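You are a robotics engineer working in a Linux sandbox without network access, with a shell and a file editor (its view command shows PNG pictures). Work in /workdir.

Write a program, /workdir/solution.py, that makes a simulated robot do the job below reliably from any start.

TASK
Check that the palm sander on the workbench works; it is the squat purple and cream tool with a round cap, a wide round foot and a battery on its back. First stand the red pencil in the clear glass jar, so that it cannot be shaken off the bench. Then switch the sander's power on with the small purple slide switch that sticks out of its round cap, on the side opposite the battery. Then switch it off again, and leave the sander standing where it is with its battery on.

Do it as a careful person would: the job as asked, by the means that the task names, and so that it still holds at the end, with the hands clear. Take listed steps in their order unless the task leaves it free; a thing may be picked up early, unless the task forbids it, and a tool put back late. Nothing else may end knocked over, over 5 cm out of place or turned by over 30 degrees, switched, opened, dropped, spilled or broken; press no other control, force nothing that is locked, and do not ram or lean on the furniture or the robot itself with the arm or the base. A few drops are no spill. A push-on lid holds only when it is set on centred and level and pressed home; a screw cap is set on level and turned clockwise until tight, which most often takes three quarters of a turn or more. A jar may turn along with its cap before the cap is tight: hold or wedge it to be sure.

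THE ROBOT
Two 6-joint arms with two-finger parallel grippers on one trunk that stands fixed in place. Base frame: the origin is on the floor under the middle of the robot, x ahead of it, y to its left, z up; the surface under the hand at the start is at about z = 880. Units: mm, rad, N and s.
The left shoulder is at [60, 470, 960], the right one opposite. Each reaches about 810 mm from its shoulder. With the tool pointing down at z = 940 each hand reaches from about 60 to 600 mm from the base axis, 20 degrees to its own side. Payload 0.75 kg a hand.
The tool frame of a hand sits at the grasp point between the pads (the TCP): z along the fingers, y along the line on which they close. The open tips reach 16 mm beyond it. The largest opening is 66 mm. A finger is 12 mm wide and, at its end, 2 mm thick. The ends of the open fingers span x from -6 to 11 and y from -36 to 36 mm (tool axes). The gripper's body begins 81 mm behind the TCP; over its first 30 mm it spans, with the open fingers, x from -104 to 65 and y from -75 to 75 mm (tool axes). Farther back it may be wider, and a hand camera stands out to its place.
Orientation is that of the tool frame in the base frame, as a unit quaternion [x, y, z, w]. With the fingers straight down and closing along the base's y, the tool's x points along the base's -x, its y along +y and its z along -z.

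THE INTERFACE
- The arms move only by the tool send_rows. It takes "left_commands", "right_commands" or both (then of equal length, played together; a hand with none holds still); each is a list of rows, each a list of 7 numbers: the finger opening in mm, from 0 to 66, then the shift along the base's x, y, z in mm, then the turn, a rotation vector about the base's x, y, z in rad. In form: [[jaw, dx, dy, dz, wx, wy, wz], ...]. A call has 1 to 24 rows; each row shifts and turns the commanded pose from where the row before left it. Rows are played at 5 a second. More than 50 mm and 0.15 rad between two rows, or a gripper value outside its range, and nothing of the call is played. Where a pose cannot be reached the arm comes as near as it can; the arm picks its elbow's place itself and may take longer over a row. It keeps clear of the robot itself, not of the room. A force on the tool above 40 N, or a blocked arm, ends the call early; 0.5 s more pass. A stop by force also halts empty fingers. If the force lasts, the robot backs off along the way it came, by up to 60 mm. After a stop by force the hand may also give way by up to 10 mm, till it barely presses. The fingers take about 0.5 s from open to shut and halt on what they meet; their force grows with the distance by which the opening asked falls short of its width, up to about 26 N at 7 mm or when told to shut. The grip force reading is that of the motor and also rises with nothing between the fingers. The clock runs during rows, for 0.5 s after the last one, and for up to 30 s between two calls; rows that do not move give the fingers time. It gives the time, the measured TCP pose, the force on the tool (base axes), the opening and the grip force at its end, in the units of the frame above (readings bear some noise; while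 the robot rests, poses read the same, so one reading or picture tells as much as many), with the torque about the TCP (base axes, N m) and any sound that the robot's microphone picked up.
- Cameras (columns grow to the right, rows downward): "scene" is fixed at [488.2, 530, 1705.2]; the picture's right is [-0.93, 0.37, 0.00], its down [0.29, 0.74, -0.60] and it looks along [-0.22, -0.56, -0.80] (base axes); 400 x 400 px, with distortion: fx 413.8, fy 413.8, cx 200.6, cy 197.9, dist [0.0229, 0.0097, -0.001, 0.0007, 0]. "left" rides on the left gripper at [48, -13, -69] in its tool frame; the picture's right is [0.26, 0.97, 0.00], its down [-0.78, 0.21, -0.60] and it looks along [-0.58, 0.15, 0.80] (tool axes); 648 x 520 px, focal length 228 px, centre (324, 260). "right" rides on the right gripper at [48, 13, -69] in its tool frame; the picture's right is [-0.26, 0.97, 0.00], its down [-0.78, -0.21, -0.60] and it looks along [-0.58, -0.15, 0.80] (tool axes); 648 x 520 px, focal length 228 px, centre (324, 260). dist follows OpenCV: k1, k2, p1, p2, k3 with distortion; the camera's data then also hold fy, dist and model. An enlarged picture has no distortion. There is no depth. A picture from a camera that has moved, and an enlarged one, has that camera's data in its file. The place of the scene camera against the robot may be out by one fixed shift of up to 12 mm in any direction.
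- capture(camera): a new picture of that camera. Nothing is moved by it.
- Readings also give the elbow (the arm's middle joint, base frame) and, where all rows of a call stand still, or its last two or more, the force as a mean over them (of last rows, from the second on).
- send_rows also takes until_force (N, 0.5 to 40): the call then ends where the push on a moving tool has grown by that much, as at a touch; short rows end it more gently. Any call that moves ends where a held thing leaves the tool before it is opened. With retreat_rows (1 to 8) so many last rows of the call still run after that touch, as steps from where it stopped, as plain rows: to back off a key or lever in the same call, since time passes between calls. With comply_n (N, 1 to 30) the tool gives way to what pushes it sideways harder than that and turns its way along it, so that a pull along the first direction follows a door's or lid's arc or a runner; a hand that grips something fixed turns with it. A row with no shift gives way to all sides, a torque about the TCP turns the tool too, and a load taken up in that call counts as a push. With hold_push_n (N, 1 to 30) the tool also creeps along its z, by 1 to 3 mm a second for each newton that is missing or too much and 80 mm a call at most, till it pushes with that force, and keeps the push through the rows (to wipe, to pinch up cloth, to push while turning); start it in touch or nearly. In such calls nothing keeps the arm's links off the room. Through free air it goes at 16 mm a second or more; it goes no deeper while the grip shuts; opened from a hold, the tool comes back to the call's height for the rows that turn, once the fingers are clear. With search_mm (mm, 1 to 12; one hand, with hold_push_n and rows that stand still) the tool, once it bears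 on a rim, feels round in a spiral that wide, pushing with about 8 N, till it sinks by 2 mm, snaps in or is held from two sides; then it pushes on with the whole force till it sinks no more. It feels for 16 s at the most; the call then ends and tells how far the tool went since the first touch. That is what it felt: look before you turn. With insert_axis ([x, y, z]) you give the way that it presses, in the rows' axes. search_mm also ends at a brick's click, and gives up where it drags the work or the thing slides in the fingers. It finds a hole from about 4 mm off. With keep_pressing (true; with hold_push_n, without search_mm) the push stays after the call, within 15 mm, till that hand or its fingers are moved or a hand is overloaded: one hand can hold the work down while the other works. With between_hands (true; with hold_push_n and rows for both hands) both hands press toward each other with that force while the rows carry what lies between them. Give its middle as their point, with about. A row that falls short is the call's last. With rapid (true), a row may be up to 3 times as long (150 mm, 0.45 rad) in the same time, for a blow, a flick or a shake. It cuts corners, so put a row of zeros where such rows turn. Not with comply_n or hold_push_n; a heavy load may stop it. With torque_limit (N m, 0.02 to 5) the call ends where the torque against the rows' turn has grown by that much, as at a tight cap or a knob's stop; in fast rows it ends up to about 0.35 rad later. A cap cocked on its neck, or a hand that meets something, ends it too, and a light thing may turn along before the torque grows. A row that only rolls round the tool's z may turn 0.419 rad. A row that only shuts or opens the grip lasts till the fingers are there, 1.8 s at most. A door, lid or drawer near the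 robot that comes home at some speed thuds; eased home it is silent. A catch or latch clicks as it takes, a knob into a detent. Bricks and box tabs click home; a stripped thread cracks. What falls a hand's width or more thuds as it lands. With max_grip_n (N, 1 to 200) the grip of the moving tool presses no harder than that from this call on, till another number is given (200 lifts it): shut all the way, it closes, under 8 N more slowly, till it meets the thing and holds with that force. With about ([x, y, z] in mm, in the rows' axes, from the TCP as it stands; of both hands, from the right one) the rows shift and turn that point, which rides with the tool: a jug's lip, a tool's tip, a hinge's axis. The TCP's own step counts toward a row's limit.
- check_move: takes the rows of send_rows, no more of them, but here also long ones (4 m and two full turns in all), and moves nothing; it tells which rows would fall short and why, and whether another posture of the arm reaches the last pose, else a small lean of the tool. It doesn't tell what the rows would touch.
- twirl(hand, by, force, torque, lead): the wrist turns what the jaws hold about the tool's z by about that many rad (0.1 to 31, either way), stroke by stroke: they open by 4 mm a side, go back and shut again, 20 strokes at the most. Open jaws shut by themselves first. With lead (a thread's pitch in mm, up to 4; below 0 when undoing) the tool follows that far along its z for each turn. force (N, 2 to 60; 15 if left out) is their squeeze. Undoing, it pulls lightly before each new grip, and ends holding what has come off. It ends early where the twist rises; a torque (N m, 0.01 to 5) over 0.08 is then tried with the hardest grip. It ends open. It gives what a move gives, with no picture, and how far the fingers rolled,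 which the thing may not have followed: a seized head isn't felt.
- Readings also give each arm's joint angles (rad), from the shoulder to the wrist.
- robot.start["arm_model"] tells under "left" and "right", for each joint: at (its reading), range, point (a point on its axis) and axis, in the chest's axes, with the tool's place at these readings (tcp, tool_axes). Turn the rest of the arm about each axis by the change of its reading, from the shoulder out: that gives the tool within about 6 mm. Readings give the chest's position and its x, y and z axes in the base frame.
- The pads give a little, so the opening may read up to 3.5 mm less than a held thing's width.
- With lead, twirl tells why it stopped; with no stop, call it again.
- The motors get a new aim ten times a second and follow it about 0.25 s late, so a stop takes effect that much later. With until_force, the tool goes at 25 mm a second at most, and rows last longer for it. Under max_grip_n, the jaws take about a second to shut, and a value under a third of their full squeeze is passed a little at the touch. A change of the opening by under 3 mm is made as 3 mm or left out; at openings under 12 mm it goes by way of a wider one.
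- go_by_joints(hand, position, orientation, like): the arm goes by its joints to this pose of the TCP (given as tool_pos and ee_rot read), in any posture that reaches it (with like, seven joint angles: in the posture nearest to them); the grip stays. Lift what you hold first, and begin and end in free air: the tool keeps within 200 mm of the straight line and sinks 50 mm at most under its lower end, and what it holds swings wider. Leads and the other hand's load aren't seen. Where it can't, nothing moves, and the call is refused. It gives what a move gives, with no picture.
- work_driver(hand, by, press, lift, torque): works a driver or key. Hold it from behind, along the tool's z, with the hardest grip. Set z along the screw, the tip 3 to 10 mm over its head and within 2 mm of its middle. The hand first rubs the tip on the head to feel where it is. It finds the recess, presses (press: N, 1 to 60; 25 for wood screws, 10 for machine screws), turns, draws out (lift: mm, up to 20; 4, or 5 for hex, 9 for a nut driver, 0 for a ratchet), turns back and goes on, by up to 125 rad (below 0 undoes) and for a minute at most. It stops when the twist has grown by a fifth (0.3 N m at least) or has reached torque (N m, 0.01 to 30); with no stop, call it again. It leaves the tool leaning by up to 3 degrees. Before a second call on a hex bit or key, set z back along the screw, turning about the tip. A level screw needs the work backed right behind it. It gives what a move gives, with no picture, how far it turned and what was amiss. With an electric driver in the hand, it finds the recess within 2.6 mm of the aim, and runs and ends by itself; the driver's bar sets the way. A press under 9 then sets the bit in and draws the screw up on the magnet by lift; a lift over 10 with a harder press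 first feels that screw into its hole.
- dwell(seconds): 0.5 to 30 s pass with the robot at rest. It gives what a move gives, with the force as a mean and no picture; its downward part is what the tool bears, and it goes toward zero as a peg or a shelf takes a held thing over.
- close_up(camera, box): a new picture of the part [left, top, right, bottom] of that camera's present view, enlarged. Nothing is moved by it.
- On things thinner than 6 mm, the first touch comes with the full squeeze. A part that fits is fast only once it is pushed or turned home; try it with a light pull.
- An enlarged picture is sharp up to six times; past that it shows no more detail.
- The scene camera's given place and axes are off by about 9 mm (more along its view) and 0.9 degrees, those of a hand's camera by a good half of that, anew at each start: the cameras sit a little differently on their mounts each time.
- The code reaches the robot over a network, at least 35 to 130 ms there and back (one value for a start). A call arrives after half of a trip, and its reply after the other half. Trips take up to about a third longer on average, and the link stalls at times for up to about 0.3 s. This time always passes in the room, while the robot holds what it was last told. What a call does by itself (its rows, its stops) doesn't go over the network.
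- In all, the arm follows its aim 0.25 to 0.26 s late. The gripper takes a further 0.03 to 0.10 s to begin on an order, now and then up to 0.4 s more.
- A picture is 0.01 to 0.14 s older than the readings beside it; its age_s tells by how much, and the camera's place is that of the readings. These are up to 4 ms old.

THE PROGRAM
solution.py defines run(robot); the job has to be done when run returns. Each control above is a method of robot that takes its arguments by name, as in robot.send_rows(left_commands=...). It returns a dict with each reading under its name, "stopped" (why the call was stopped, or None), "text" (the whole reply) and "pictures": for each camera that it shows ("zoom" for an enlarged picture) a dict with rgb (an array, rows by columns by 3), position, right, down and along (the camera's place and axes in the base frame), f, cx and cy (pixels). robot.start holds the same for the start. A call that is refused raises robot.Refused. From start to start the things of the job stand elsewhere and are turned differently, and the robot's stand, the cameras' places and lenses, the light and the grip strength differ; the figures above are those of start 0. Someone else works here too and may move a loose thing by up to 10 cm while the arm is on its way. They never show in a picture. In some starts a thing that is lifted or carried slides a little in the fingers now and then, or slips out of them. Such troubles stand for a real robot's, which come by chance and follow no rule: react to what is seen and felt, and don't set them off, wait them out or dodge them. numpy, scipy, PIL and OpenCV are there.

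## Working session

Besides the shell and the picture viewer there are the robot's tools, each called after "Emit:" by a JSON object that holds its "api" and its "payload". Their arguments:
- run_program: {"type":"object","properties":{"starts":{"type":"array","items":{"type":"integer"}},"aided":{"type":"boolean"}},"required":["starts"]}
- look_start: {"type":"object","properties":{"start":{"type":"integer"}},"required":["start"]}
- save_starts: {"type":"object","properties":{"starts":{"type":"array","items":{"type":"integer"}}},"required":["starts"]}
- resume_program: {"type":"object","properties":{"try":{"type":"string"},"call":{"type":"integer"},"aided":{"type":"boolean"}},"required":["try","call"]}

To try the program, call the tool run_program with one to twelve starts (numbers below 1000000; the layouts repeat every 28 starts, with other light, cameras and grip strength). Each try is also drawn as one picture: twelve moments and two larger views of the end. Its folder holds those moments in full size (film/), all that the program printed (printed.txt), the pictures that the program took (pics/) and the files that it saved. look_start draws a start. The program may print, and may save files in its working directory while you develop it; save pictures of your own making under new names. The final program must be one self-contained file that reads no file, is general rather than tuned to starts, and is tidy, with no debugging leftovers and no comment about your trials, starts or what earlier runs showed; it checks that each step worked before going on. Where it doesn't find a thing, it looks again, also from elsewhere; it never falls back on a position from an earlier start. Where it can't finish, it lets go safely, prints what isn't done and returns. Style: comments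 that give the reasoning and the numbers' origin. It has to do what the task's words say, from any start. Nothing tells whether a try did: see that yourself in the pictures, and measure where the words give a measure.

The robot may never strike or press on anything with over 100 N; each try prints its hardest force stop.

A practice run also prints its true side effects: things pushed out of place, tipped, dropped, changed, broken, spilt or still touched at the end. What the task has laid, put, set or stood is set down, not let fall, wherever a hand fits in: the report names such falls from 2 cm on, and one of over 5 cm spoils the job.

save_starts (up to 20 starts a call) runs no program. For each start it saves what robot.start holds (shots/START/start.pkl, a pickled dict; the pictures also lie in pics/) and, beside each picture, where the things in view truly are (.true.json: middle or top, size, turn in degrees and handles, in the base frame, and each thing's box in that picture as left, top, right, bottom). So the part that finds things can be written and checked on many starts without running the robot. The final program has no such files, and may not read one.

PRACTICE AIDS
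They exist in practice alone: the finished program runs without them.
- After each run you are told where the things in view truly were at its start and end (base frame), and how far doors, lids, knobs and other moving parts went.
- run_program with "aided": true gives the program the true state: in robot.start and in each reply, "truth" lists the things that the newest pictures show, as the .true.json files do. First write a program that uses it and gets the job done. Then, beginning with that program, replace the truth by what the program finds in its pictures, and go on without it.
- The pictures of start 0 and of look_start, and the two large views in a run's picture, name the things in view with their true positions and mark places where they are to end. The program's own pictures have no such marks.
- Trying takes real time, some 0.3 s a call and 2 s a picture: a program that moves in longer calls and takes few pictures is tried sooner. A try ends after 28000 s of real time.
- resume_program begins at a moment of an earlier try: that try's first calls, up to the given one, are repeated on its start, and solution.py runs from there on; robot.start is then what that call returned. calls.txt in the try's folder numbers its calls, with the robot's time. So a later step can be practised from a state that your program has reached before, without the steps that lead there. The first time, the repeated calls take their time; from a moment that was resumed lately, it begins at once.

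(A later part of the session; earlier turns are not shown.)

View /workdir/pics/m.png

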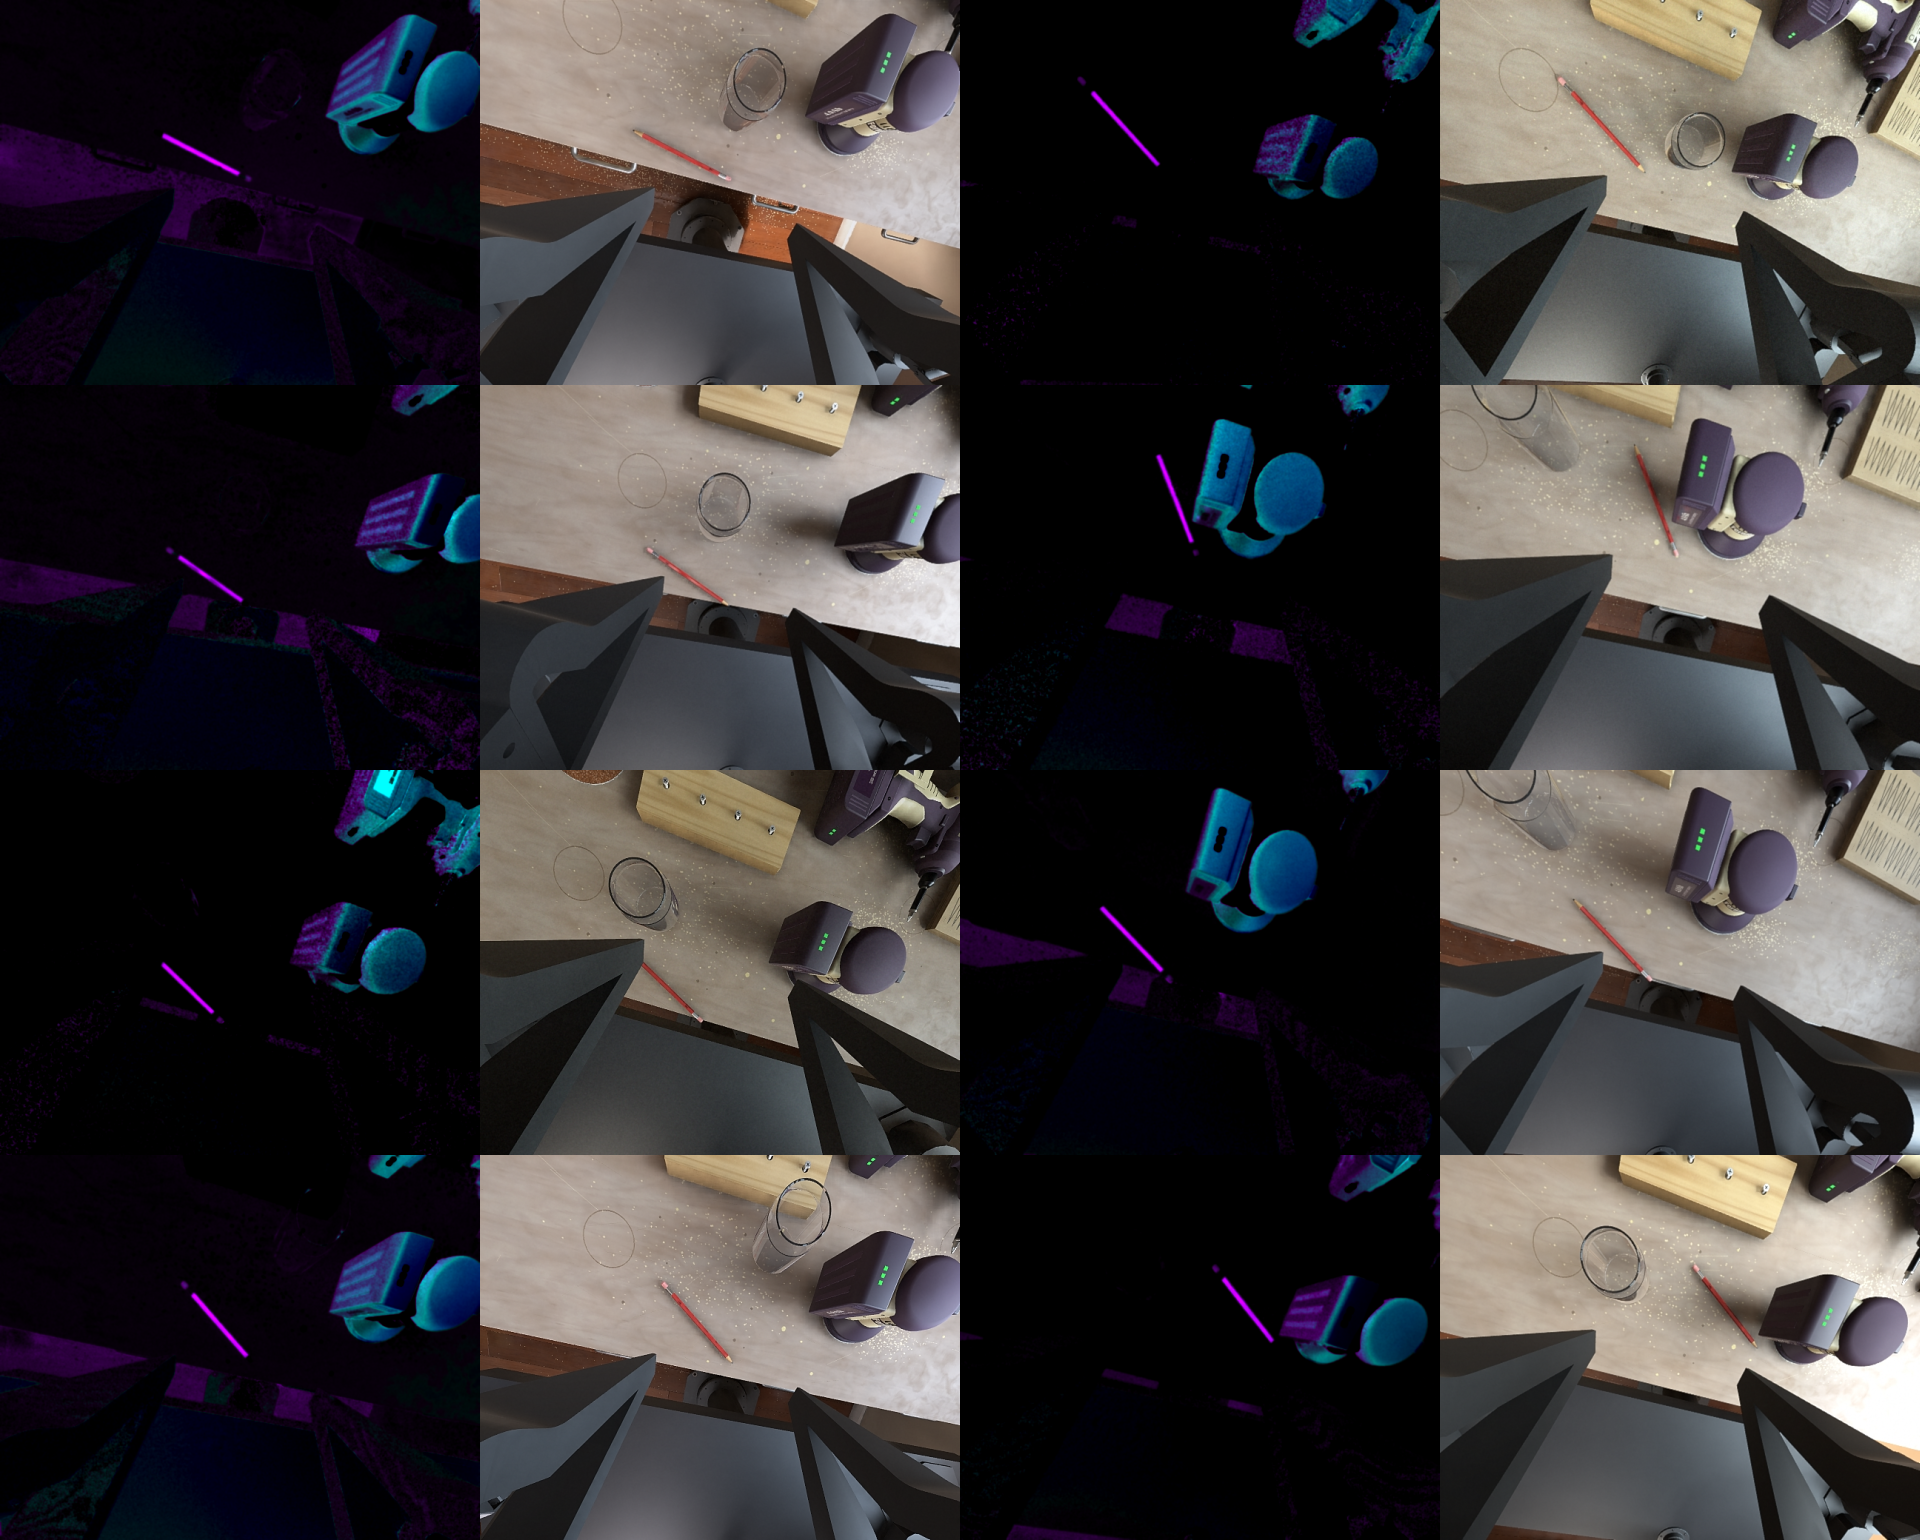

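```bash
cd /workdir/dev; ls -la; cat devhead.py; cat m1_geom.py
```

```text
total 180
drwxr-xr-x 2 agent agent  4096 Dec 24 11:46 .
drwxr-xr-x 7 agent agent  4096 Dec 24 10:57 ..
-rw-r--r-- 1 agent agent   584 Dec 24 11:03 a1.py
-rw-r--r-- 1 agent agent   801 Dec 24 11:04 a2.py
-rw-r--r-- 1 agent agent  1161 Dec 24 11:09 a3.py
-rw-r--r-- 1 agent agent  1084 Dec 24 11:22 a4.py
-rw-r--r-- 1 agent agent  1941 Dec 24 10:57 base.py
-rw-r--r-- 1 agent agent   125 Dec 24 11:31 build.py
-rw-r--r-- 1 agent agent    72 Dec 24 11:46 devhead.py
-rw-r--r-- 1 agent agent  1406 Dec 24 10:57 e1.py
-rw-r--r-- 1 agent agent  1707 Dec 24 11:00 e2.py
-rw-r--r-- 1 agent agent  1307 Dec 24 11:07 e3.py
-rw-r--r-- 1 agent agent  3201 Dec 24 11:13 e4.py
-rw-r--r-- 1 agent agent  3440 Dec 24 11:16 e5.py
-rw-r--r-- 1 agent agent  4765 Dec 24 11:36 e6.py
-rw-r--r-- 1 agent agent  2363 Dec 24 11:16 e_common.py
-rw-r--r-- 1 agent agent  4531 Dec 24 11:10 fit_finger.py
-rw-r--r-- 1 agent agent  6076 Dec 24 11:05 fit_sander.py
-rw-r--r-- 1 agent agent   702 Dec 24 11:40 inhand.py
-rw-r--r-- 1 agent agent  1340 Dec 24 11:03 kin.py
-rw-r--r-- 1 agent agent   630 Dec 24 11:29 lay.py
-rw-r--r-- 1 agent agent  6057 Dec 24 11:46 m1_geom.py
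-rw-r--r-- 1 agent agent  9253 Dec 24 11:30 m2_arm.py
-rw-r--r-- 1 agent agent 11569 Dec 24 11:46 m3_see.py
-rw-r--r-- 1 agent agent  7695 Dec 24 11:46 m4_plan.py
-rw-r--r-- 1 agent agent   441 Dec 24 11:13 mk4.py
-rw-r--r-- 1 agent agent   736 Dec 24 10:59 mont.py
-rw-r--r-- 1 agent agent  1496 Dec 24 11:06 sander_fit.pkl
-rw-r--r-- 1 agent agent   651 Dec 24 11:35 showlog.py
-rw-r--r-- 1 agent agent   642 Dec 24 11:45 t_col.py
-rw-r--r-- 1 agent agent   632 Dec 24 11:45 t_col2.py
-rw-r--r-- 1 agent agent   655 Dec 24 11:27 t_ik.py
-rw-r--r-- 1 agent agent   737 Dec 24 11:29 t_plan.py
-rw-r--r-- 1 agent agent   575 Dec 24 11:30 t_plan2.py
-rw-r--r-- 1 agent agent  1557 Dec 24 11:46 t_see.py
-rw-r--r-- 1 agent agent   801 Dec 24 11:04 vis0.py
import pickle, time, traceback  # DEV
LOG = []  # DEV
DEBUG = {}  # DEV
import cv2
import numpy as np
from scipy.ndimage import map_coordinates
from scipy.optimize import least_squares
from scipy.spatial.transform import Rotation

UP = np.array([0.0, 0.0, 1.0])
BENCH = 880.0  # height of the bench top, from the robot's description


class Trouble(Exception):
    """A step could not be done, or could not be seen to have worked."""


# ---------------------------------------------------------------- geometry


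def unit(v):
    v = np.asarray(v, float)
    return v / np.linalg.norm(v, axis=-1, keepdims=True)


def rot(vector):
    return Rotation.from_rotvec(np.array(vector, float)).as_matrix()


def rotvec(matrix):
    return Rotation.from_matrix(matrix).as_rotvec()


def heading(angle):
    return np.array([np.cos(angle), np.sin(angle), 0.0])


def bearing(v):
    return float(np.arctan2(v[1], v[0]))


def wrap(angle):
    return (angle + np.pi) % (2 * np.pi) - np.pi


class Pose:
    """A rigid placing: calling it maps points from its own frame outward."""

    def __init__(self, p=(0, 0, 0), R=np.eye(3)):
        self.p, self.R = np.array(p, float), np.array(R, float)

    def __call__(self, points):
        return np.asarray(points, float) @ self.R.T + self.p

    def __matmul__(self, other):
        return Pose(self(other.p), self.R @ other.R)

    def inverse(self):
        return Pose(-self.R.T @ self.p, self.R.T)

    def shifted(self, by):
        return Pose(self.p + by, self.R)

    def toward(self, other, share):
        turn = rotvec(other.R @ self.R.T)
        return Pose(self.p + share * (other.p - self.p), rot(share * turn) @ self.R)

    def gap(self, other):
        """Distance (mm) and angle (rad) to another pose."""
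        return np.linalg.norm(other.p - self.p), np.linalg.norm(rotvec(other.R @ self.R.T))


def hand_facing(forward, lean):
    """Tool axes with the hand camera looking along `forward` (a level direction)
    and the fingers leaning `lean` rad from straight down toward it."""
    z = np.sin(lean) * forward - np.cos(lean) * UP
    y = np.cross(UP, forward)
    return np.column_stack([np.cross(y, z), y, z])


def rings(profile, count=72):
    """Points on the solid of revolution with these (radius, height) corners."""
    a = np.linspace(0, 2 * np.pi, count, endpoint=False)
    return np.concatenate([np.column_stack([r * np.cos(a), r * np.sin(a), np.full(count, z)])
                           for r, z in profile])


def corners(low, high):
    return np.array([[x, y, z] for x in (low[0], high[0]) for y in (low[1], high[1])
                     for z in (low[2], high[2])], float)


def rounded_box(low, high, radius):
    ball = unit([[i, j, k] for i in (-1, 0, 1) for j in (-1, 0, 1) for k in (-1, 0, 1)
                 if i or j or k])
    core = corners(np.add(low, radius), np.subtract(high, radius))
    return (core[:, None] + radius * ball).reshape(-1, 3)


# ---------------------------------------------------------------- pictures


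class View:
    """A picture with its pinhole camera; lens distortion is taken out first."""

    def __init__(self, picture):
        self.f = np.array([picture["f"], picture.get("fy", picture["f"])], float)
        self.c = np.array([picture["cx"], picture["cy"]], float)
        self.rgb = np.ascontiguousarray(picture["rgb"])
        if np.any(picture.get("dist", 0)):
            K = np.array([[self.f[0], 0, self.c[0]], [0, self.f[1], self.c[1]], [0, 0, 1]])
            self.rgb = cv2.undistort(self.rgb, K, np.array(picture["dist"], float))
        self.size = np.array(self.rgb.shape[1::-1])
        axes = np.column_stack([picture["right"], picture["down"], picture["along"]])
        self.pose = Pose(picture["position"], Rotation.from_matrix(axes).as_matrix())
        # Logarithms make colour a difference between channels, whatever the light;
        # adding 6 keeps the grain of near-black pixels from counting as colour.
        smooth = cv2.GaussianBlur(self.rgb.astype(np.float32), (0, 0), 0.8)
        r, g, b = np.moveaxis(np.log(smooth + 6), -1, 0)
        self.shade = g
        self.red = np.minimum(r - g, r - b) - np.maximum(g - b, 0)  # pencil 1, floor 0.3
        self.purple = (r + b) / 2 - g - np.abs(r - b) / 4           # sander 0.2, wood 0

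    def depth(self, points):
        return (np.asarray(points, float) - self.pose.p) @ self.pose.R[:, 2]

    def pixel(self, points):
        local = (np.asarray(points, float) - self.pose.p) @ self.pose.R
        return local[..., :2] / np.maximum(local[..., 2:], 1.0) * self.f + self.c

    def ray(self, pixels):
        xy = (np.asarray(pixels, float) - self.c) / self.f
        return unit(np.concatenate([xy, np.ones(xy.shape[:-1] + (1,))], -1) @ self.pose.R.T)

    def at_height(self, pixels, z):
        ray = self.ray(pixels)
        return self.pose.p + ray * (z - self.pose.p[2]) / np.minimum(ray[..., 2:], -1e-3)

    def holds(self, pixels, margin=0):
        return np.all((pixels >= margin) & (pixels <= self.size - 1 - margin), axis=-1)

    def from_above(self, image, z, centre, reach):
        """The image redrawn on the level plane at height z, one pixel a mm, rows along
        x; also which of its pixels the camera sees, and the place of its first one."""
        origin = np.r_[np.round(centre[:2]) - reach, z]
        steps = np.arange(2 * reach + 1)
        pixels = self.pixel(origin + np.stack(np.meshgrid(steps, steps, 0, indexing="ij"), -1))
        pixels = pixels[:, :, 0].astype(np.float32)
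        flat = cv2.remap(image, pixels, None, cv2.INTER_LINEAR, borderMode=cv2.BORDER_REPLICATE)
        return flat, self.holds(pixels), origin

    def filled(self, points):
        """Mask of the convex hull of these points."""
        mask = np.zeros(self.rgb.shape[:2], np.uint8)
        hull = cv2.convexHull(np.clip(self.pixel(points), -3000, 3000).astype(np.float32))
        return cv2.fillConvexPoly(mask, np.round(hull * 16).astype(np.int32), 1, shift=4) > 0


def sample(image, pixels, order=1):
    return map_coordinates(image, [pixels[..., 1], pixels[..., 0]], order=order, mode="nearest")
```

```bash
cd /workdir/dev; cat m2_arm.py
```

```text
# ---------------------------------------------------------------- the arms


class Chain:
    """Forward and inverse kinematics from robot.start["arm_model"]."""

    WEIGHT = np.array([1, 1, 1, 200, 200, 200.0])  # 1 rad counts as the hand's length

    def __init__(self, start, side):
        model = start["arm_model"][side]
        chest = Pose(start["chest position"], np.array(start["chest axes"], float).T)
        self.used = [i for i, axis in enumerate(model["axis"]) if np.any(axis)]
        self.at = np.array(model["at"])[self.used]
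        self.low, self.high = np.array(model["range"])[self.used].T
        self.points = chest(np.array(model["point"])[self.used])
        self.axes = unit(np.array(model["axis"])[self.used] @ chest.R.T)
        tool_axes = Rotation.from_matrix(np.array(model["tool_axes"]).T).as_matrix()
        self.tool = chest @ Pose(model["tcp"], tool_axes)
        shoulder, elbow, wrist = self.points[[1, 2, 4]]
        self.span = np.linalg.norm(elbow - shoulder) + np.linalg.norm(wrist - elbow)
        self.hand_length = np.linalg.norm(self.tool.p - wrist)

    def forward(self, q):
        """The tool's pose, and a point and an axis for each joint."""
        link, points, axes = Pose(), [], []
        turns = rot(self.axes * (q - self.at)[:, None])
        for point, axis, turn in zip(self.points, self.axes, turns):
            points.append(link(point))
            axes.append(link.R @ axis)
            link = link @ Pose(point - turn @ point, turn)
        return link @ self.tool, np.array(points), np.array(axes)

    def inverse(self, goal, q, rounds=30):
        """Damped least squares from q: the joint angles and the miss in mm."""
        for _ in range(rounds):
            tool, points, axes = self.forward(q)
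            miss = np.r_[goal.p - tool.p, rotvec(goal.R @ tool.R.T)] * self.WEIGHT
            if np.linalg.norm(miss) < 0.02:
                break
            J = np.vstack([np.cross(axes, tool.p - points).T, axes.T]) * self.WEIGHT[:, None]
            step = np.linalg.solve(J.T @ J + 16 * np.eye(6), J.T @ miss)
            q = np.clip(q + step * min(1, 0.5 / np.abs(step).max()), self.low, self.high)
        return q, np.linalg.norm(miss)

    def path(self, start, end):
        """Poses along an even turn of all joints, inside a row's 50 mm and 0.15 rad."""
        poses = [self.forward(q)[0] for q in np.linspace(start, end, 13)]
        steps = np.array([a.gap(b) for a, b in zip(poses, poses[1:])]) / [35, 0.12]
        count = int(max(12 * steps.max(), np.abs(end - start).max() / 0.12)) + 2
        return [self.forward(q)[0] for q in np.linspace(start, end, count)[1:]]

    def ease(self, q):
        """How far (rad) a posture is from a joint's stop, a straight elbow or a
        straight wrist; near the last two a small step needs a large joint turn."""
        return min(np.min(q - self.low), np.min(self.high - q), q[2] - 0.3, q[4] - 0.25)

    def posture(self, goal):
        """Joint angles for a pose with elbow up and wrist bent down, or None."""
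        wrist = goal([0, 0, -self.hand_length])
        if np.linalg.norm(wrist - self.points[1]) > self.span:
            return None
        q = np.array([self.at[0], 0.0, 1.3, 0.0, 1.3, 0.0])
        tool, points, axes = self.forward(q)
        swing = bearing(wrist - points[1]) - bearing(points[4] - points[1])
        q[0] += wrap(swing) * axes[0][2]
        tool, points, axes = self.forward(q)
        upright = tool.R.T @ rot(np.cross(goal.R[:, 2], tool.R[:, 2])) @ goal.R
        q[5] = bearing(upright[:, 0]) * (axes[5] @ tool.R[:, 2])
        for roll in (q[5], -q[5]):
            found, miss = self.inverse(goal, np.clip(np.r_[q[:5], roll], self.low, self.high))
            if miss < 0.5 and self.ease(found) > 0.12 and abs(found[3]) < 2.2:
                return found
        return None


class Arm:
    """One arm. Rows are steps of the commanded pose, so that pose is tracked here."""

    # How far each joint trails its command before it slips (rad), measured by
    # reversing in small steps; taken a little low so that it never overshoots.
    DRAG = np.array([0.003, 0.013, 0.008, 0.002, 0.004, 0.002])

    def __init__(self, robot, side):
        self.robot, self.side = robot, side
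        self.chain = Chain(robot.start, side)
        self.read(robot.start)
        self.home = self.command = self.pose
        self.jaw = 66.0
        self.bias = np.zeros(6)  # command less reading at the middle of each joint's drag
        self.mount = Pose()      # mends the camera's given place, in the tool frame

    def read(self, reply):
        self.reply = reply
        side = self.side
        self.pose = Pose(reply[side + "_tool_pos"],
                         Rotation.from_quat(reply[side + "_ee_rot"]).as_matrix())
        # The pose is read more finely than the joint angles are.
        joints = np.array(reply[side + "_joint angles"])[self.chain.used]
        self.q = self.chain.inverse(self.pose, joints)[0]
        self.opening = reply[side + "_opening"]

    def play(self, poses, jaw=None, **options):
        """Send one row for each commanded pose. True if nothing stopped it."""
        self.jaw = self.jaw if jaw is None else float(np.clip(jaw, 0, 66))
        for first in range(0, len(poses), 24):
            rows = []
            for pose in poses[first:first + 24]:
                step = np.r_[pose.p - self.command.p, rotvec(pose.R @ self.command.R.T)]
                rows.append([self.jaw] + step.tolist())
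                self.command = pose
            self.read(self.robot.send_rows(**{self.side + "_commands": rows}, **options))
            if self.reply["stopped"]:
                print('STOPPED', self.reply["text"])  # DEV
                self.command = self.chain.forward(self.q + self.bias)[0]
                return False
        return True

    def grip(self, jaw, rows=3, **options):
        return self.play([self.command] * rows, jaw, **options)

    def press(self, force, rows=4, step=(0, 0, 0), jaw=None):
        """Bear down with about that force, shifting by `step` in each row."""
        before = self.pose
        poses = [self.command.shifted((i + 1) * np.array(step)) for i in range(rows)]
        done = self.play(poses, jaw, hold_push_n=force, insert_axis=(-UP).tolist())
        if done:  # The robot has moved its own command down about as far as the tool sank.
            self.command = self.command.shifted(UP * (self.pose.p[2] - before.p[2]))
        return done

    def go(self, goal, stride=30.0, turn=0.1, jaw=None, **options):
        """Go straight until the *reading* is at the goal: each joint's command leads
        by its drag, the way it has to turn. `stride` is the mm per row (0.2 s)."""
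        chain, start = self.chain, self.command
        distance, angle = self.pose.gap(goal)
        target = before = self.q
        for share in np.linspace(0, 1, int(max(distance / 40, angle / 0.2)) + 2)[1:]:
            before = target
            target, miss = chain.inverse(self.pose.toward(goal, share), target)
        if miss > 3:
            raise Trouble("the %s hand cannot reach where it has to go" % self.side)
        lag = chain.inverse(start, self.q)[0] - self.q
        moving = np.abs(target - before) > 0.0007
        way = np.sign(target - before)
        lead = np.where(moving, self.bias + way * self.DRAG,
                        np.clip(lag, self.bias - self.DRAG / 2, self.bias + self.DRAG / 2))
        end = chain.forward(target + lead)[0]
        distance, angle = start.gap(end)
        count = int(max(distance / stride, angle / turn)) + 1
        poses = [start.toward(end, (i + 1) / count) for i in range(count)]
        if not self.play(poses + [end], jaw, **options):
            return False
        self.bias = np.where(moving, target + lead - self.q - way * self.DRAG, self.bias)
        return True

    def swing(self, target):
        """Commanded poses, a row apart, that turn all joints evenly to a posture."""
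        start = self.chain.inverse(self.command, self.q)[0]
        return self.chain.path(start, target + self.bias + np.sign(target - self.q) * self.DRAG)

    def settle(self, goal, within=0.8, **options):
        """Go to the goal and mend what the soft joints leave over."""
        for _ in range(5):
            if not self.go(goal, **options):
                return False
            distance, angle = self.pose.gap(goal)
            print('   settle', self.side, np.round(self.pose.p - goal.p, 1), np.round(np.degrees(angle), 1), np.round(self.bias * 1000), self.reply[self.side + '_ft_force'])  # DEV
            if distance < within and angle < 0.01 + within / 200:
                break
        return True

    def look(self, box=None):
        """A picture of the hand's camera, placed truly against the fingers."""
        if box is None:
            picture = self.robot.capture(camera=self.side)["pictures"][self.side]
        else:
            picture = self.robot.close_up(camera=self.side, box=box)["pictures"]["zoom"]
        view = View(picture)
        view.pose = self.pose @ self.mount @ self.pose.inverse() @ view.pose
        LOG.append((self.side, picture, self.reply, self.mount.p, self.mount.R))  # DEV
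        return view
```

```bash
cd /workdir/dev; cat m3_see.py
```

```text
# ---------------------------------------------------------------- the things' shapes
# All sizes are in mm. They were measured once, by fitting outlines to close pictures.

PENCIL_LENGTH, PENCIL_RADIUS = 172.0, 4.0
PAINT_LENGTH = 134.0  # the red part; point and eraser take about the same from each end
JAR_RADIUS, JAR_HEIGHT, JAR_FLOOR, RIM_RADIUS = 36.0, 108.0, 7.0, 33.0
TIP = np.array([3.0, 0.0, 16.0])  # between the ends of the fingers, in the tool frame
# Sections of a finger: tool z, from x, to x, and from y, to y beyond half the opening.
FINGER = np.array([[16, -2, 8, 0, 1.6], [-20, -14.5, 15.1, 3.3, 17.7],
                   [-48, -25, 26, 6, 25], [-74, -18, 20, 8, 27]])

# The sander's frame: origin under the middle of the foot, x toward the switch, z up.
CAP = rings([(35.8, 105.9), (41.8, 115), (42.3, 122), (40.4, 130), (36.6, 134.6),
             (20, 139.7), (0, 142)])
BATTERY = rounded_box((-101, -36, 36), (-49, 36, 148), 5)
SWITCH_TRAVEL = 9.0  # along +y for on


def sander_parts(on=False):
    """Convex parts, each with whether it is purple (else cream)."""
    switch = rounded_box((39, -12.3, 114.3), (49.1, 3.6, 127.9), 2)
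    port = rings([(12, 38), (13, 66)], 24)[:, [0, 2, 1]] + [0, 0, 36]
    return [(rings([(61.5, 1.6), (61.5, 9), (59.2, 14.1), (35.6, 45.8), (36.1, 47.3)]), True),
            (port, True),
            (rings([(36.1, 47.3), (34.1, 63.5)]), False),
            (rings([(34.1, 63.5), (35.5, 105.9)]), False),
            (rounded_box((-52, -28, 44), (-28, 28, 124), 5), False),  # battery's seat
            (CAP, True), (BATTERY, True),
            (switch + [0, SWITCH_TRAVEL * on, 0], True)]


def finger_points(opening, side, depths):
    """The four corners of a finger's section at each of these tool z."""
    x0, x1, y0, y1 = (np.interp(-np.asarray(depths), -FINGER[:, 0], c) for c in FINGER.T[1:])
    return np.concatenate([np.column_stack([x, side * (opening / 2 + y), depths])
                           for x in (x0, x1) for y in (y0, y1)])


# ---------------------------------------------------------------- fitting outlines


def paint(view, pose, parts):
    """Which part shows in each pixel (0 for none, else its place in the list that is
    returned too, counted from 1). Parts are drawn from the farthest to the nearest."""
    far = [-np.linalg.norm(pose(points.mean(0)) - view.pose.p) for points, _ in parts]
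    parts = [parts[i] for i in np.argsort(far)]
    labels = np.zeros(view.shade.shape, np.uint8)
    for label, (points, _) in enumerate(parts, 1):
        labels[view.filled(pose(points))] = label
    return labels, parts


def outline(view, pose, parts):
    """Model points on the visible borders of the marked parts, with the picture
    direction that leads out of the marked colour there."""
    labels, parts = paint(view, pose, parts)
    marks = np.array([False] + [marked for _, marked in parts])
    found, normals = [], []
    for label, (points, marked) in enumerate(parts, 1):
        pixels = view.pixel(pose(points))
        hull = cv2.convexHull(pixels.astype(np.float32), returnPoints=False)[:, 0]
        hull = np.r_[hull, hull[0]]
        run = np.r_[0, np.cumsum(np.linalg.norm(np.diff(pixels[hull], axis=0), axis=1))]
        stops = np.arange(0, run[-1], np.clip(run[-1] / 120, 2, 5))
        dense = np.column_stack([np.interp(stops, run, c) for c in points[hull].T])
        at = view.pixel(pose(dense))
        normal = unit(np.diff(pixels[hull], axis=0))[np.searchsorted(run, stops, "right") - 1]
        normal = normal[:, ::-1] * [1, -1]
        inner, outer = (sample(labels, at + d * normal, order=0) for d in (-3, 3))
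        keep = view.holds(at, 6) & (inner == label) & (outer < label) & (marks[outer] != marked)
        found.append(dense[keep])
        normals.append(normal[keep] * (1 if marked else -1))
    return np.concatenate(found), np.concatenate(normals)


def peak(values, index):
    """Sub-sample place of each row's peak, by a parabola through its neighbours."""
    rows = np.arange(len(values))
    index = np.clip(index, 1, values.shape[1] - 2)
    a, b, c = (values[rows, index + k] for k in (-1, 0, 1))
    return index + np.clip(0.5 * (a - c) / np.minimum(a - 2 * b + c, -1e-6), -1, 1)


def edges(view, mark, pixels, normals, reach):
    """How far along each normal the marked, darker colour ends (pixels; nan if not)."""
    steps = np.arange(-reach - 4, reach + 4.1, 0.5)
    line = pixels[:, None] + steps[:, None] * normals[:, None]
    light, marked = sample(np.exp(view.shade), line), sample(mark, line)
    rise, middle = light[:, 9:-7] - light[:, 7:-9], steps[8:-8]
    merit = (rise * marked[:, :-16] * (1 - marked[:, 16:]) * np.exp(-0.5 * (middle / reach) ** 2))
    offsets = middle[0] + 0.5 * peak(rise, merit.argmax(1))
    return np.where(merit.max(1) > 4, offsets, np.nan)  # 4 grey levels is above the grain


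def fit_outline(sights, start, doubt, reaches):
    """Move a pose until its parts' outlines lie on the edges of the pictures.

    sights: (view, mark, parts) for each picture. doubt: how far the start may be out
    in shift (mm) and turn (rad). Returns the pose and the share of outline confirmed."""
    def placed(x):
        return Pose(start.p + x[:3], rot(x[3:]) @ start.R)

    def misses(x):
        pose = placed(x)
        return np.concatenate([np.sum((view.pixel(pose(points)) - pixels) * normals, axis=1)
                               for view, points, pixels, normals in seen])

    x = np.zeros(6)
    for reach in reaches:
        seen, total = [], 0
        for view, mark, parts in sights:
            points, normals = outline(view, placed(x), parts)
            pixels = view.pixel(placed(x)(points))
            offsets = edges(view, mark, pixels, normals, reach)
            ok, total = np.isfinite(offsets), total + len(points)
            seen.append((view, points[ok], (pixels + offsets[:, None] * normals)[ok], normals[ok]))
        scale = max(reach / 5, 0.5)
        x = least_squares(lambda x: np.r_[misses(x), scale * x / doubt], x, loss="cauchy",
                          f_scale=scale, x_scale=[1, 1, 1, 0.01, 0.01, 0.01], max_nfev=15).x
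    return placed(x), np.sum(np.abs(misses(x)) < 1.5) / max(total, 100)


def ramp(values, low, high):
    return np.clip((values - low) / (high - low), 0, 1)


# ---------------------------------------------------------------- the sander


def fit_sander(view, start, reaches, on=False):
    """The sander's pose near `start`, or None if the picture does not bear it out."""
    doubt = np.array([20, 20, 10, 0.05, 0.05, 0.1])
    pose, share = fit_outline([(view, ramp(view.purple, 0.0, 0.06), sander_parts(on))],
                              start, doubt, reaches)
    DEBUG['share'] = share  # DEV
    return pose if share > 0.35 else None


def find_sander(view, centre):
    """Look all over the picture: try each purple patch as large as the cap for it,
    with the battery on every side in turn, and fit the likeliest."""
    purple = ramp(view.purple, 0.0, 0.06)
    flat, seen, origin = view.from_above(purple, BENCH + 122, centre, 330)
    flat = (flat * seen)[::3, ::3]
    radius = 3 * np.hypot(*np.mgrid[-18:19, -18:19])
    core, band = radius < 38, (radius > 46) & (radius < 54)
    caps = cv2.filter2D(flat, -1, core / core.sum() - 0.6 * band / band.sum())
    peaks = np.argwhere((caps == cv2.dilate(caps, np.ones((15, 15)))) & (caps > 0.4))
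    peaks = peaks[np.argsort(-caps[tuple(peaks.T)])][:6]
    parts = [(points, marked) for points, marked in sander_parts()]
    guesses = []
    for place in peaks:
        for angle in np.radians(np.arange(0, 360, 15)):
            pose = Pose(np.r_[origin[:2] + 3 * place, BENCH], rot(angle * UP))
            labels, order = paint(view, pose, parts)
            inside = np.array([False] + [marked for _, marked in order])[labels]
            around = (cv2.dilate(labels, np.ones((15, 15))) > 0) & ~inside
            if inside.any() and around.any():
                guesses.append((purple[inside].mean() - purple[around].mean(), pose))
    guesses.sort(key=lambda guess: -guess[0])
    DEBUG['guess'] = [(round(float(g[0]), 2), g[1].p[:2]) for g in guesses[:1] + [g for g in guesses if np.linalg.norm(g[1].p - guesses[0][1].p) > 50][:1]]  # DEV
    if not guesses or guesses[0][0] < 0.5:
        return None
    return fit_sander(view, guesses[0][1], (20, 14, 10, 6, 4, 3))


def lamp_lit(view, sander):
    """Whether the green power lamp on top of the cap is alight."""
    r, g, b = np.moveaxis(view.rgb.astype(int), -1, 0)
    glow = (g - np.maximum(r, b) > 40) & view.filled(sander(CAP * [0.9, 0.9, 1]))
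    return glow.sum() > 10


# ---------------------------------------------------------------- the jar


def find_jar(view, centre, reach):
    """The middle of the jar's underside, or None. Of clear glass only the rim shows
    well, as a thin dark ring; its size tells it from ring stains on the bench."""
    flat, seen, origin = view.from_above(view.shade, BENCH + JAR_HEIGHT, centre, reach + 45)
    flat = np.where(seen, flat, 0)
    angles = np.linspace(0, 2 * np.pi, 48, endpoint=False)
    radii = RIM_RADIUS + np.arange(-2, 3)
    score = np.zeros((len(radii), 2 * reach + 1, 2 * reach + 1), np.float32)

    def shifted(image, by):
        i, j = 45 + np.round(by[:2]).astype(int)
        return image[i:i + 2 * reach + 1, j:j + 2 * reach + 1]

    for way in map(heading, angles):
        i, j = np.round(4 * way[:2]).astype(int)
        sides = np.minimum(np.roll(flat, (i, j), (0, 1)), np.roll(flat, (-i, -j), (0, 1)))
        dark = cv2.dilate(ramp(sides - flat, 0.05, 0.35) * seen, np.ones((2, 2)))
        for k, radius in enumerate(radii):
            score[k] += shifted(dark, radius * way) / len(angles)
    k, i, j = np.unravel_index(score.argmax(), score.shape)
    rim = origin + [45 + i - 0.5, 45 + j - 0.5, 0]
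    other = score.max(0).copy(); other[max(i - 15, 0):i + 15, max(j - 15, 0):j + 15] = 0  # DEV
    DEBUG['jar'] = (round(float(score.max()), 2), radii[k], round(float(other.max()), 2))  # DEV
    if score.max() < 0.35:
        return None
    return rim - JAR_HEIGHT * UP


# ---------------------------------------------------------------- the pencil


def red_streaks(view):
    """Straight red streaks in the picture, longest first, each as its two end pixels
    and its width. Pieces in one line are joined, as glints and the jar's rim cut it."""
    red = view.red > 0.5
    count, labels, stats, _ = cv2.connectedComponentsWithStats(red.astype(np.uint8))
    large = np.flatnonzero(stats[1:, cv2.CC_STAT_AREA] >= 12) + 1
    pixels = np.argwhere(np.isin(labels, large))[:, ::-1].astype(float)
    owner = labels[tuple(pixels[:, ::-1].astype(int).T)]
    streaks = []
    for label in large[np.argsort(-stats[large, cv2.CC_STAT_AREA])][:8]:
        members = owner == label
        if not members.any():
            continue
        for _ in range(3):
            middle = pixels[members].mean(0)
            _, spread, (along, across) = np.linalg.svd(pixels[members] - middle, full_matrices=False)
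            width = spread[1] * np.sqrt(12 / members.sum()) + 1
            run = (pixels - middle) @ along
            close = (np.abs((pixels - middle) @ across) < width) & (
                np.abs(run - np.clip(run, run[members].min(), run[members].max())) < 6 * width)
            members = members | close
        owner[members] = 0
        if spread[0] > 4 * spread[1]:
            streaks.append((middle + np.outer([run[members].min(), run[members].max()], along), width))
    return streaks
```

```bash
cd /workdir/dev; cat m4_plan.py
```

```text
# ---------------------------------------------------------------- room for the hand

# Blocks that enclose the left gripper, as (low, high) corners in the tool frame:
# rail, camera, its stalk, side housing, its stalk, motor and wrist.
HAND_BLOCKS = [((-19, -75, -100), (25, 75, -74)), ((42, -25, -90), (66, 0, -64)),
               ((25, -19, -88), (42, -7, -76)), ((-104, -26, -135), (-55, 26, -86)),
               ((-55, -12, -125), (-30, 12, -100)), ((-32, -22, -140), (25, 22, -100)),
               ((-38, -38, -235), (38, 38, -140))]


def block(low, high, step=16):
    grid = [np.linspace(a, b, int((b - a) / step) + 2) for a, b in zip(low, high)]
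    points = np.stack(np.meshgrid(*grid), -1).reshape(-1, 3)
    return points[np.any((points == low) | (points == high), axis=1)]


HAND = np.concatenate([block(*b) for b in HAND_BLOCKS])


def hand_points(opening):
    depths = np.arange(16, -75, -9)
    return np.concatenate([HAND] + [finger_points(opening, side, depths) for side in (1, -1)])


def outside(*excess):
    """Signed distance to a box or cylinder, from how far each bound is passed."""
    excess = np.stack(excess)
    return np.linalg.norm(np.maximum(excess, 0), axis=0) + np.minimum(excess.max(0), 0)


class Bench:
    """Where the things of the job were last seen."""

    def __init__(self):
        self.sander = None  # Pose: middle of the foot, x toward the switch
        self.jar = None     # middle of the jar's underside
        self.pencil = None  # its two ends

    def distance(self, points):
        """From each point to the nearer of sander and jar."""
        gaps = [np.full(points.shape[:-1], 200.0)]
        if self.sander is not None:
            x, y, z = np.moveaxis(self.sander.inverse()(points), -1, 0)
            r = np.hypot(x, y)
            gaps += [outside(r - 62, z - 15), outside(r - 52, z - 30), outside(r - 45, z - 142),
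                     outside(abs(x + 68) - 33, abs(y) - 36, abs(z - 92) - 56),  # battery
                     outside(abs(x) - 14, abs(y - 45) - 22, z - 55)]           # dust port
        if self.jar is not None:
            x, y, z = np.moveaxis(points - self.jar, -1, 0)
            gaps.append(outside(np.hypot(x, y) - JAR_RADIUS, z - JAR_HEIGHT))
        return np.min(gaps, axis=0)

    def room(self, poses, points):
        """The least clearance of these tool points over these poses. A point's place
        is the less sure the farther it is from the tips: 0.06 per mm covers 3.5 degrees."""
        doubt = 0.06 * np.linalg.norm(points - TIP, axis=1)
        return min(np.min(self.distance(pose(points)) - doubt) for pose in poses)


def with_point_at(axes, point, place):
    """The tool pose with these axes that puts a tool point at a place."""
    return Pose(place - axes @ point, axes)


class Hold:
    """A way to hold the pencil: `length` mm from its lower end, which points to the
    camera's side and `slant` rad ahead, so the hand stays above the jar's rim."""

    PINCH = TIP - [0, 0, PENCIL_RADIUS]

    def __init__(self, length, slant):
        self.length, self.slant = length, slant
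        self.way = np.array([np.cos(slant), 0, np.sin(slant)])
        self.end = self.PINCH + length * self.way
        self.points = self.end - np.linspace(0, PENCIL_LENGTH, 18)[:, None] * self.way


def aimed(axes, target, distance, angle=0.2):
    """The pose with these axes whose camera has the target that far away and `angle`
    rad from the fingers' direction; from -0.2 to 0.45 rad the view is free of them."""
    aim = np.array([48, 0, -69]) + distance * np.array([-np.sin(angle), 0, np.cos(angle)])
    return with_point_at(axes, aim, target)


def plan_pick(chain, bench, lengths, slants):
    """Ways to pinch the lying pencil, best first: (worth, hold, pose)."""
    hand, found = hand_points(JAW_PENCIL), []
    for lower, upper in (bench.pencil, bench.pencil[::-1]):
        along = unit(upper - lower)
        for length in lengths:
            for slant in slants:
                hold = Hold(length, slant)
                pose = with_point_at(hand_facing(along, -slant), hold.end, lower)
                path = [pose.shifted(height * UP) for height in (0, 30, 60, 100, 150)]
                room = bench.room(path, hand)
                if room < 3:
                    continue
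                postures = [chain.posture(p) for p in (path[0], path[-1])]
                if any(q is None for q in postures):
                    continue
                ease = min(chain.ease(q) for q in postures)
                worth = min(room, 25) + 30 * min(ease, 0.5) + 30 * slant - 0.1 * abs(length - 135)
                found.append((worth, hold, pose, room, ease))
    return sorted(found, key=lambda way: -way[0])


def plan_insertion(chain, bench, hold):
    """Poses that stand the held pencil in the jar: back from it, above it and in it."""
    hand, best = hand_points(2 * PENCIL_RADIUS), None
    everything = np.concatenate([hand, hold.points])
    for tilt in np.radians([0, 8, 16]):
        for angle in np.radians(np.arange(-150, 151, 15)):
            forward = heading(angle)
            axes = hand_facing(forward, np.pi / 2 - hold.slant - tilt)
            down = axes @ hold.way
            # The pencil crosses the jar's axis at half height.
            depth = JAR_HEIGHT - JAR_FLOOR
            foot = bench.jar + UP * (JAR_FLOOR + depth / 2) + down * depth / 2 / np.cos(tilt)
            inside = with_point_at(axes, hold.end, foot)
            above = inside.shifted(-down * (depth + 25) / np.cos(tilt))
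            back = aimed(hand_facing(forward, np.radians(30)), bench.jar + 70 * UP, 290, 0.1)
            room = min(bench.room([inside], hand),
                       bench.room([back, back.toward(above, 0.5), above], everything))
            if room < 3:
                continue
            postures = [chain.posture(p) for p in (back, above, inside)]
            if any(q is None for q in postures):
                continue
            ease = min(chain.ease(q) for q in postures)
            swing = np.abs(np.diff(postures, axis=0)).max()
            overhang = max(0, bench.jar[0] - 30 - back.p[0])
            worth = min(room, 20) + 40 * min(ease, 0.5) - 30 * tilt - 10 * swing - 0.1 * overhang
            if best is None or worth > best[0]:
                best = (worth, back, above, inside, room, ease, tilt, angle, postures)
    return best


JAW_PENCIL = 30.0


def viewpoints(chain, target, distance, near):
    """Poses from which the hand camera sees the target past the fingers, those
    nearest to the posture `near` first."""
    found = []
    for angle in np.radians(np.arange(0, 360, 30)):
        for lean in np.radians([-45, -30, -15, 0, 15]):
            pose = aimed(hand_facing(heading(angle), lean), target, distance)
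            q = chain.posture(pose) if pose.p[2] > BENCH + 200 else None
            if q is not None:
                found.append((np.abs(q - near).sum() + 4 * abs(lean + 0.2), pose))
    return [pose for _, pose in sorted(found, key=lambda f: f[0])]


SWITCH = np.array([44.0, -4.4, 121.0])


def plan_switch(chain, bench):
    """Tool axes and the tips' place (sander frame) for pinching the switch."""
    for lean in np.radians([20, 30, 40, 50, 60, 70]):
        axes = hand_facing(np.array([-1.0, 0, 0]), lean)
        corner = np.array([43.5, -4.4, np.interp(lean, [0.35, 0.9], [115, 122])])
        pinch = with_point_at(axes, TIP - [5, 0, 0], corner)
        away = pinch.shifted([45, 0, 55])
        postures = [chain.posture(bench.sander @ p) for p in (pinch, away)]
        if all(q is not None and chain.ease(q) > 0.3 for q in postures):
            return pinch, away
    return None
```

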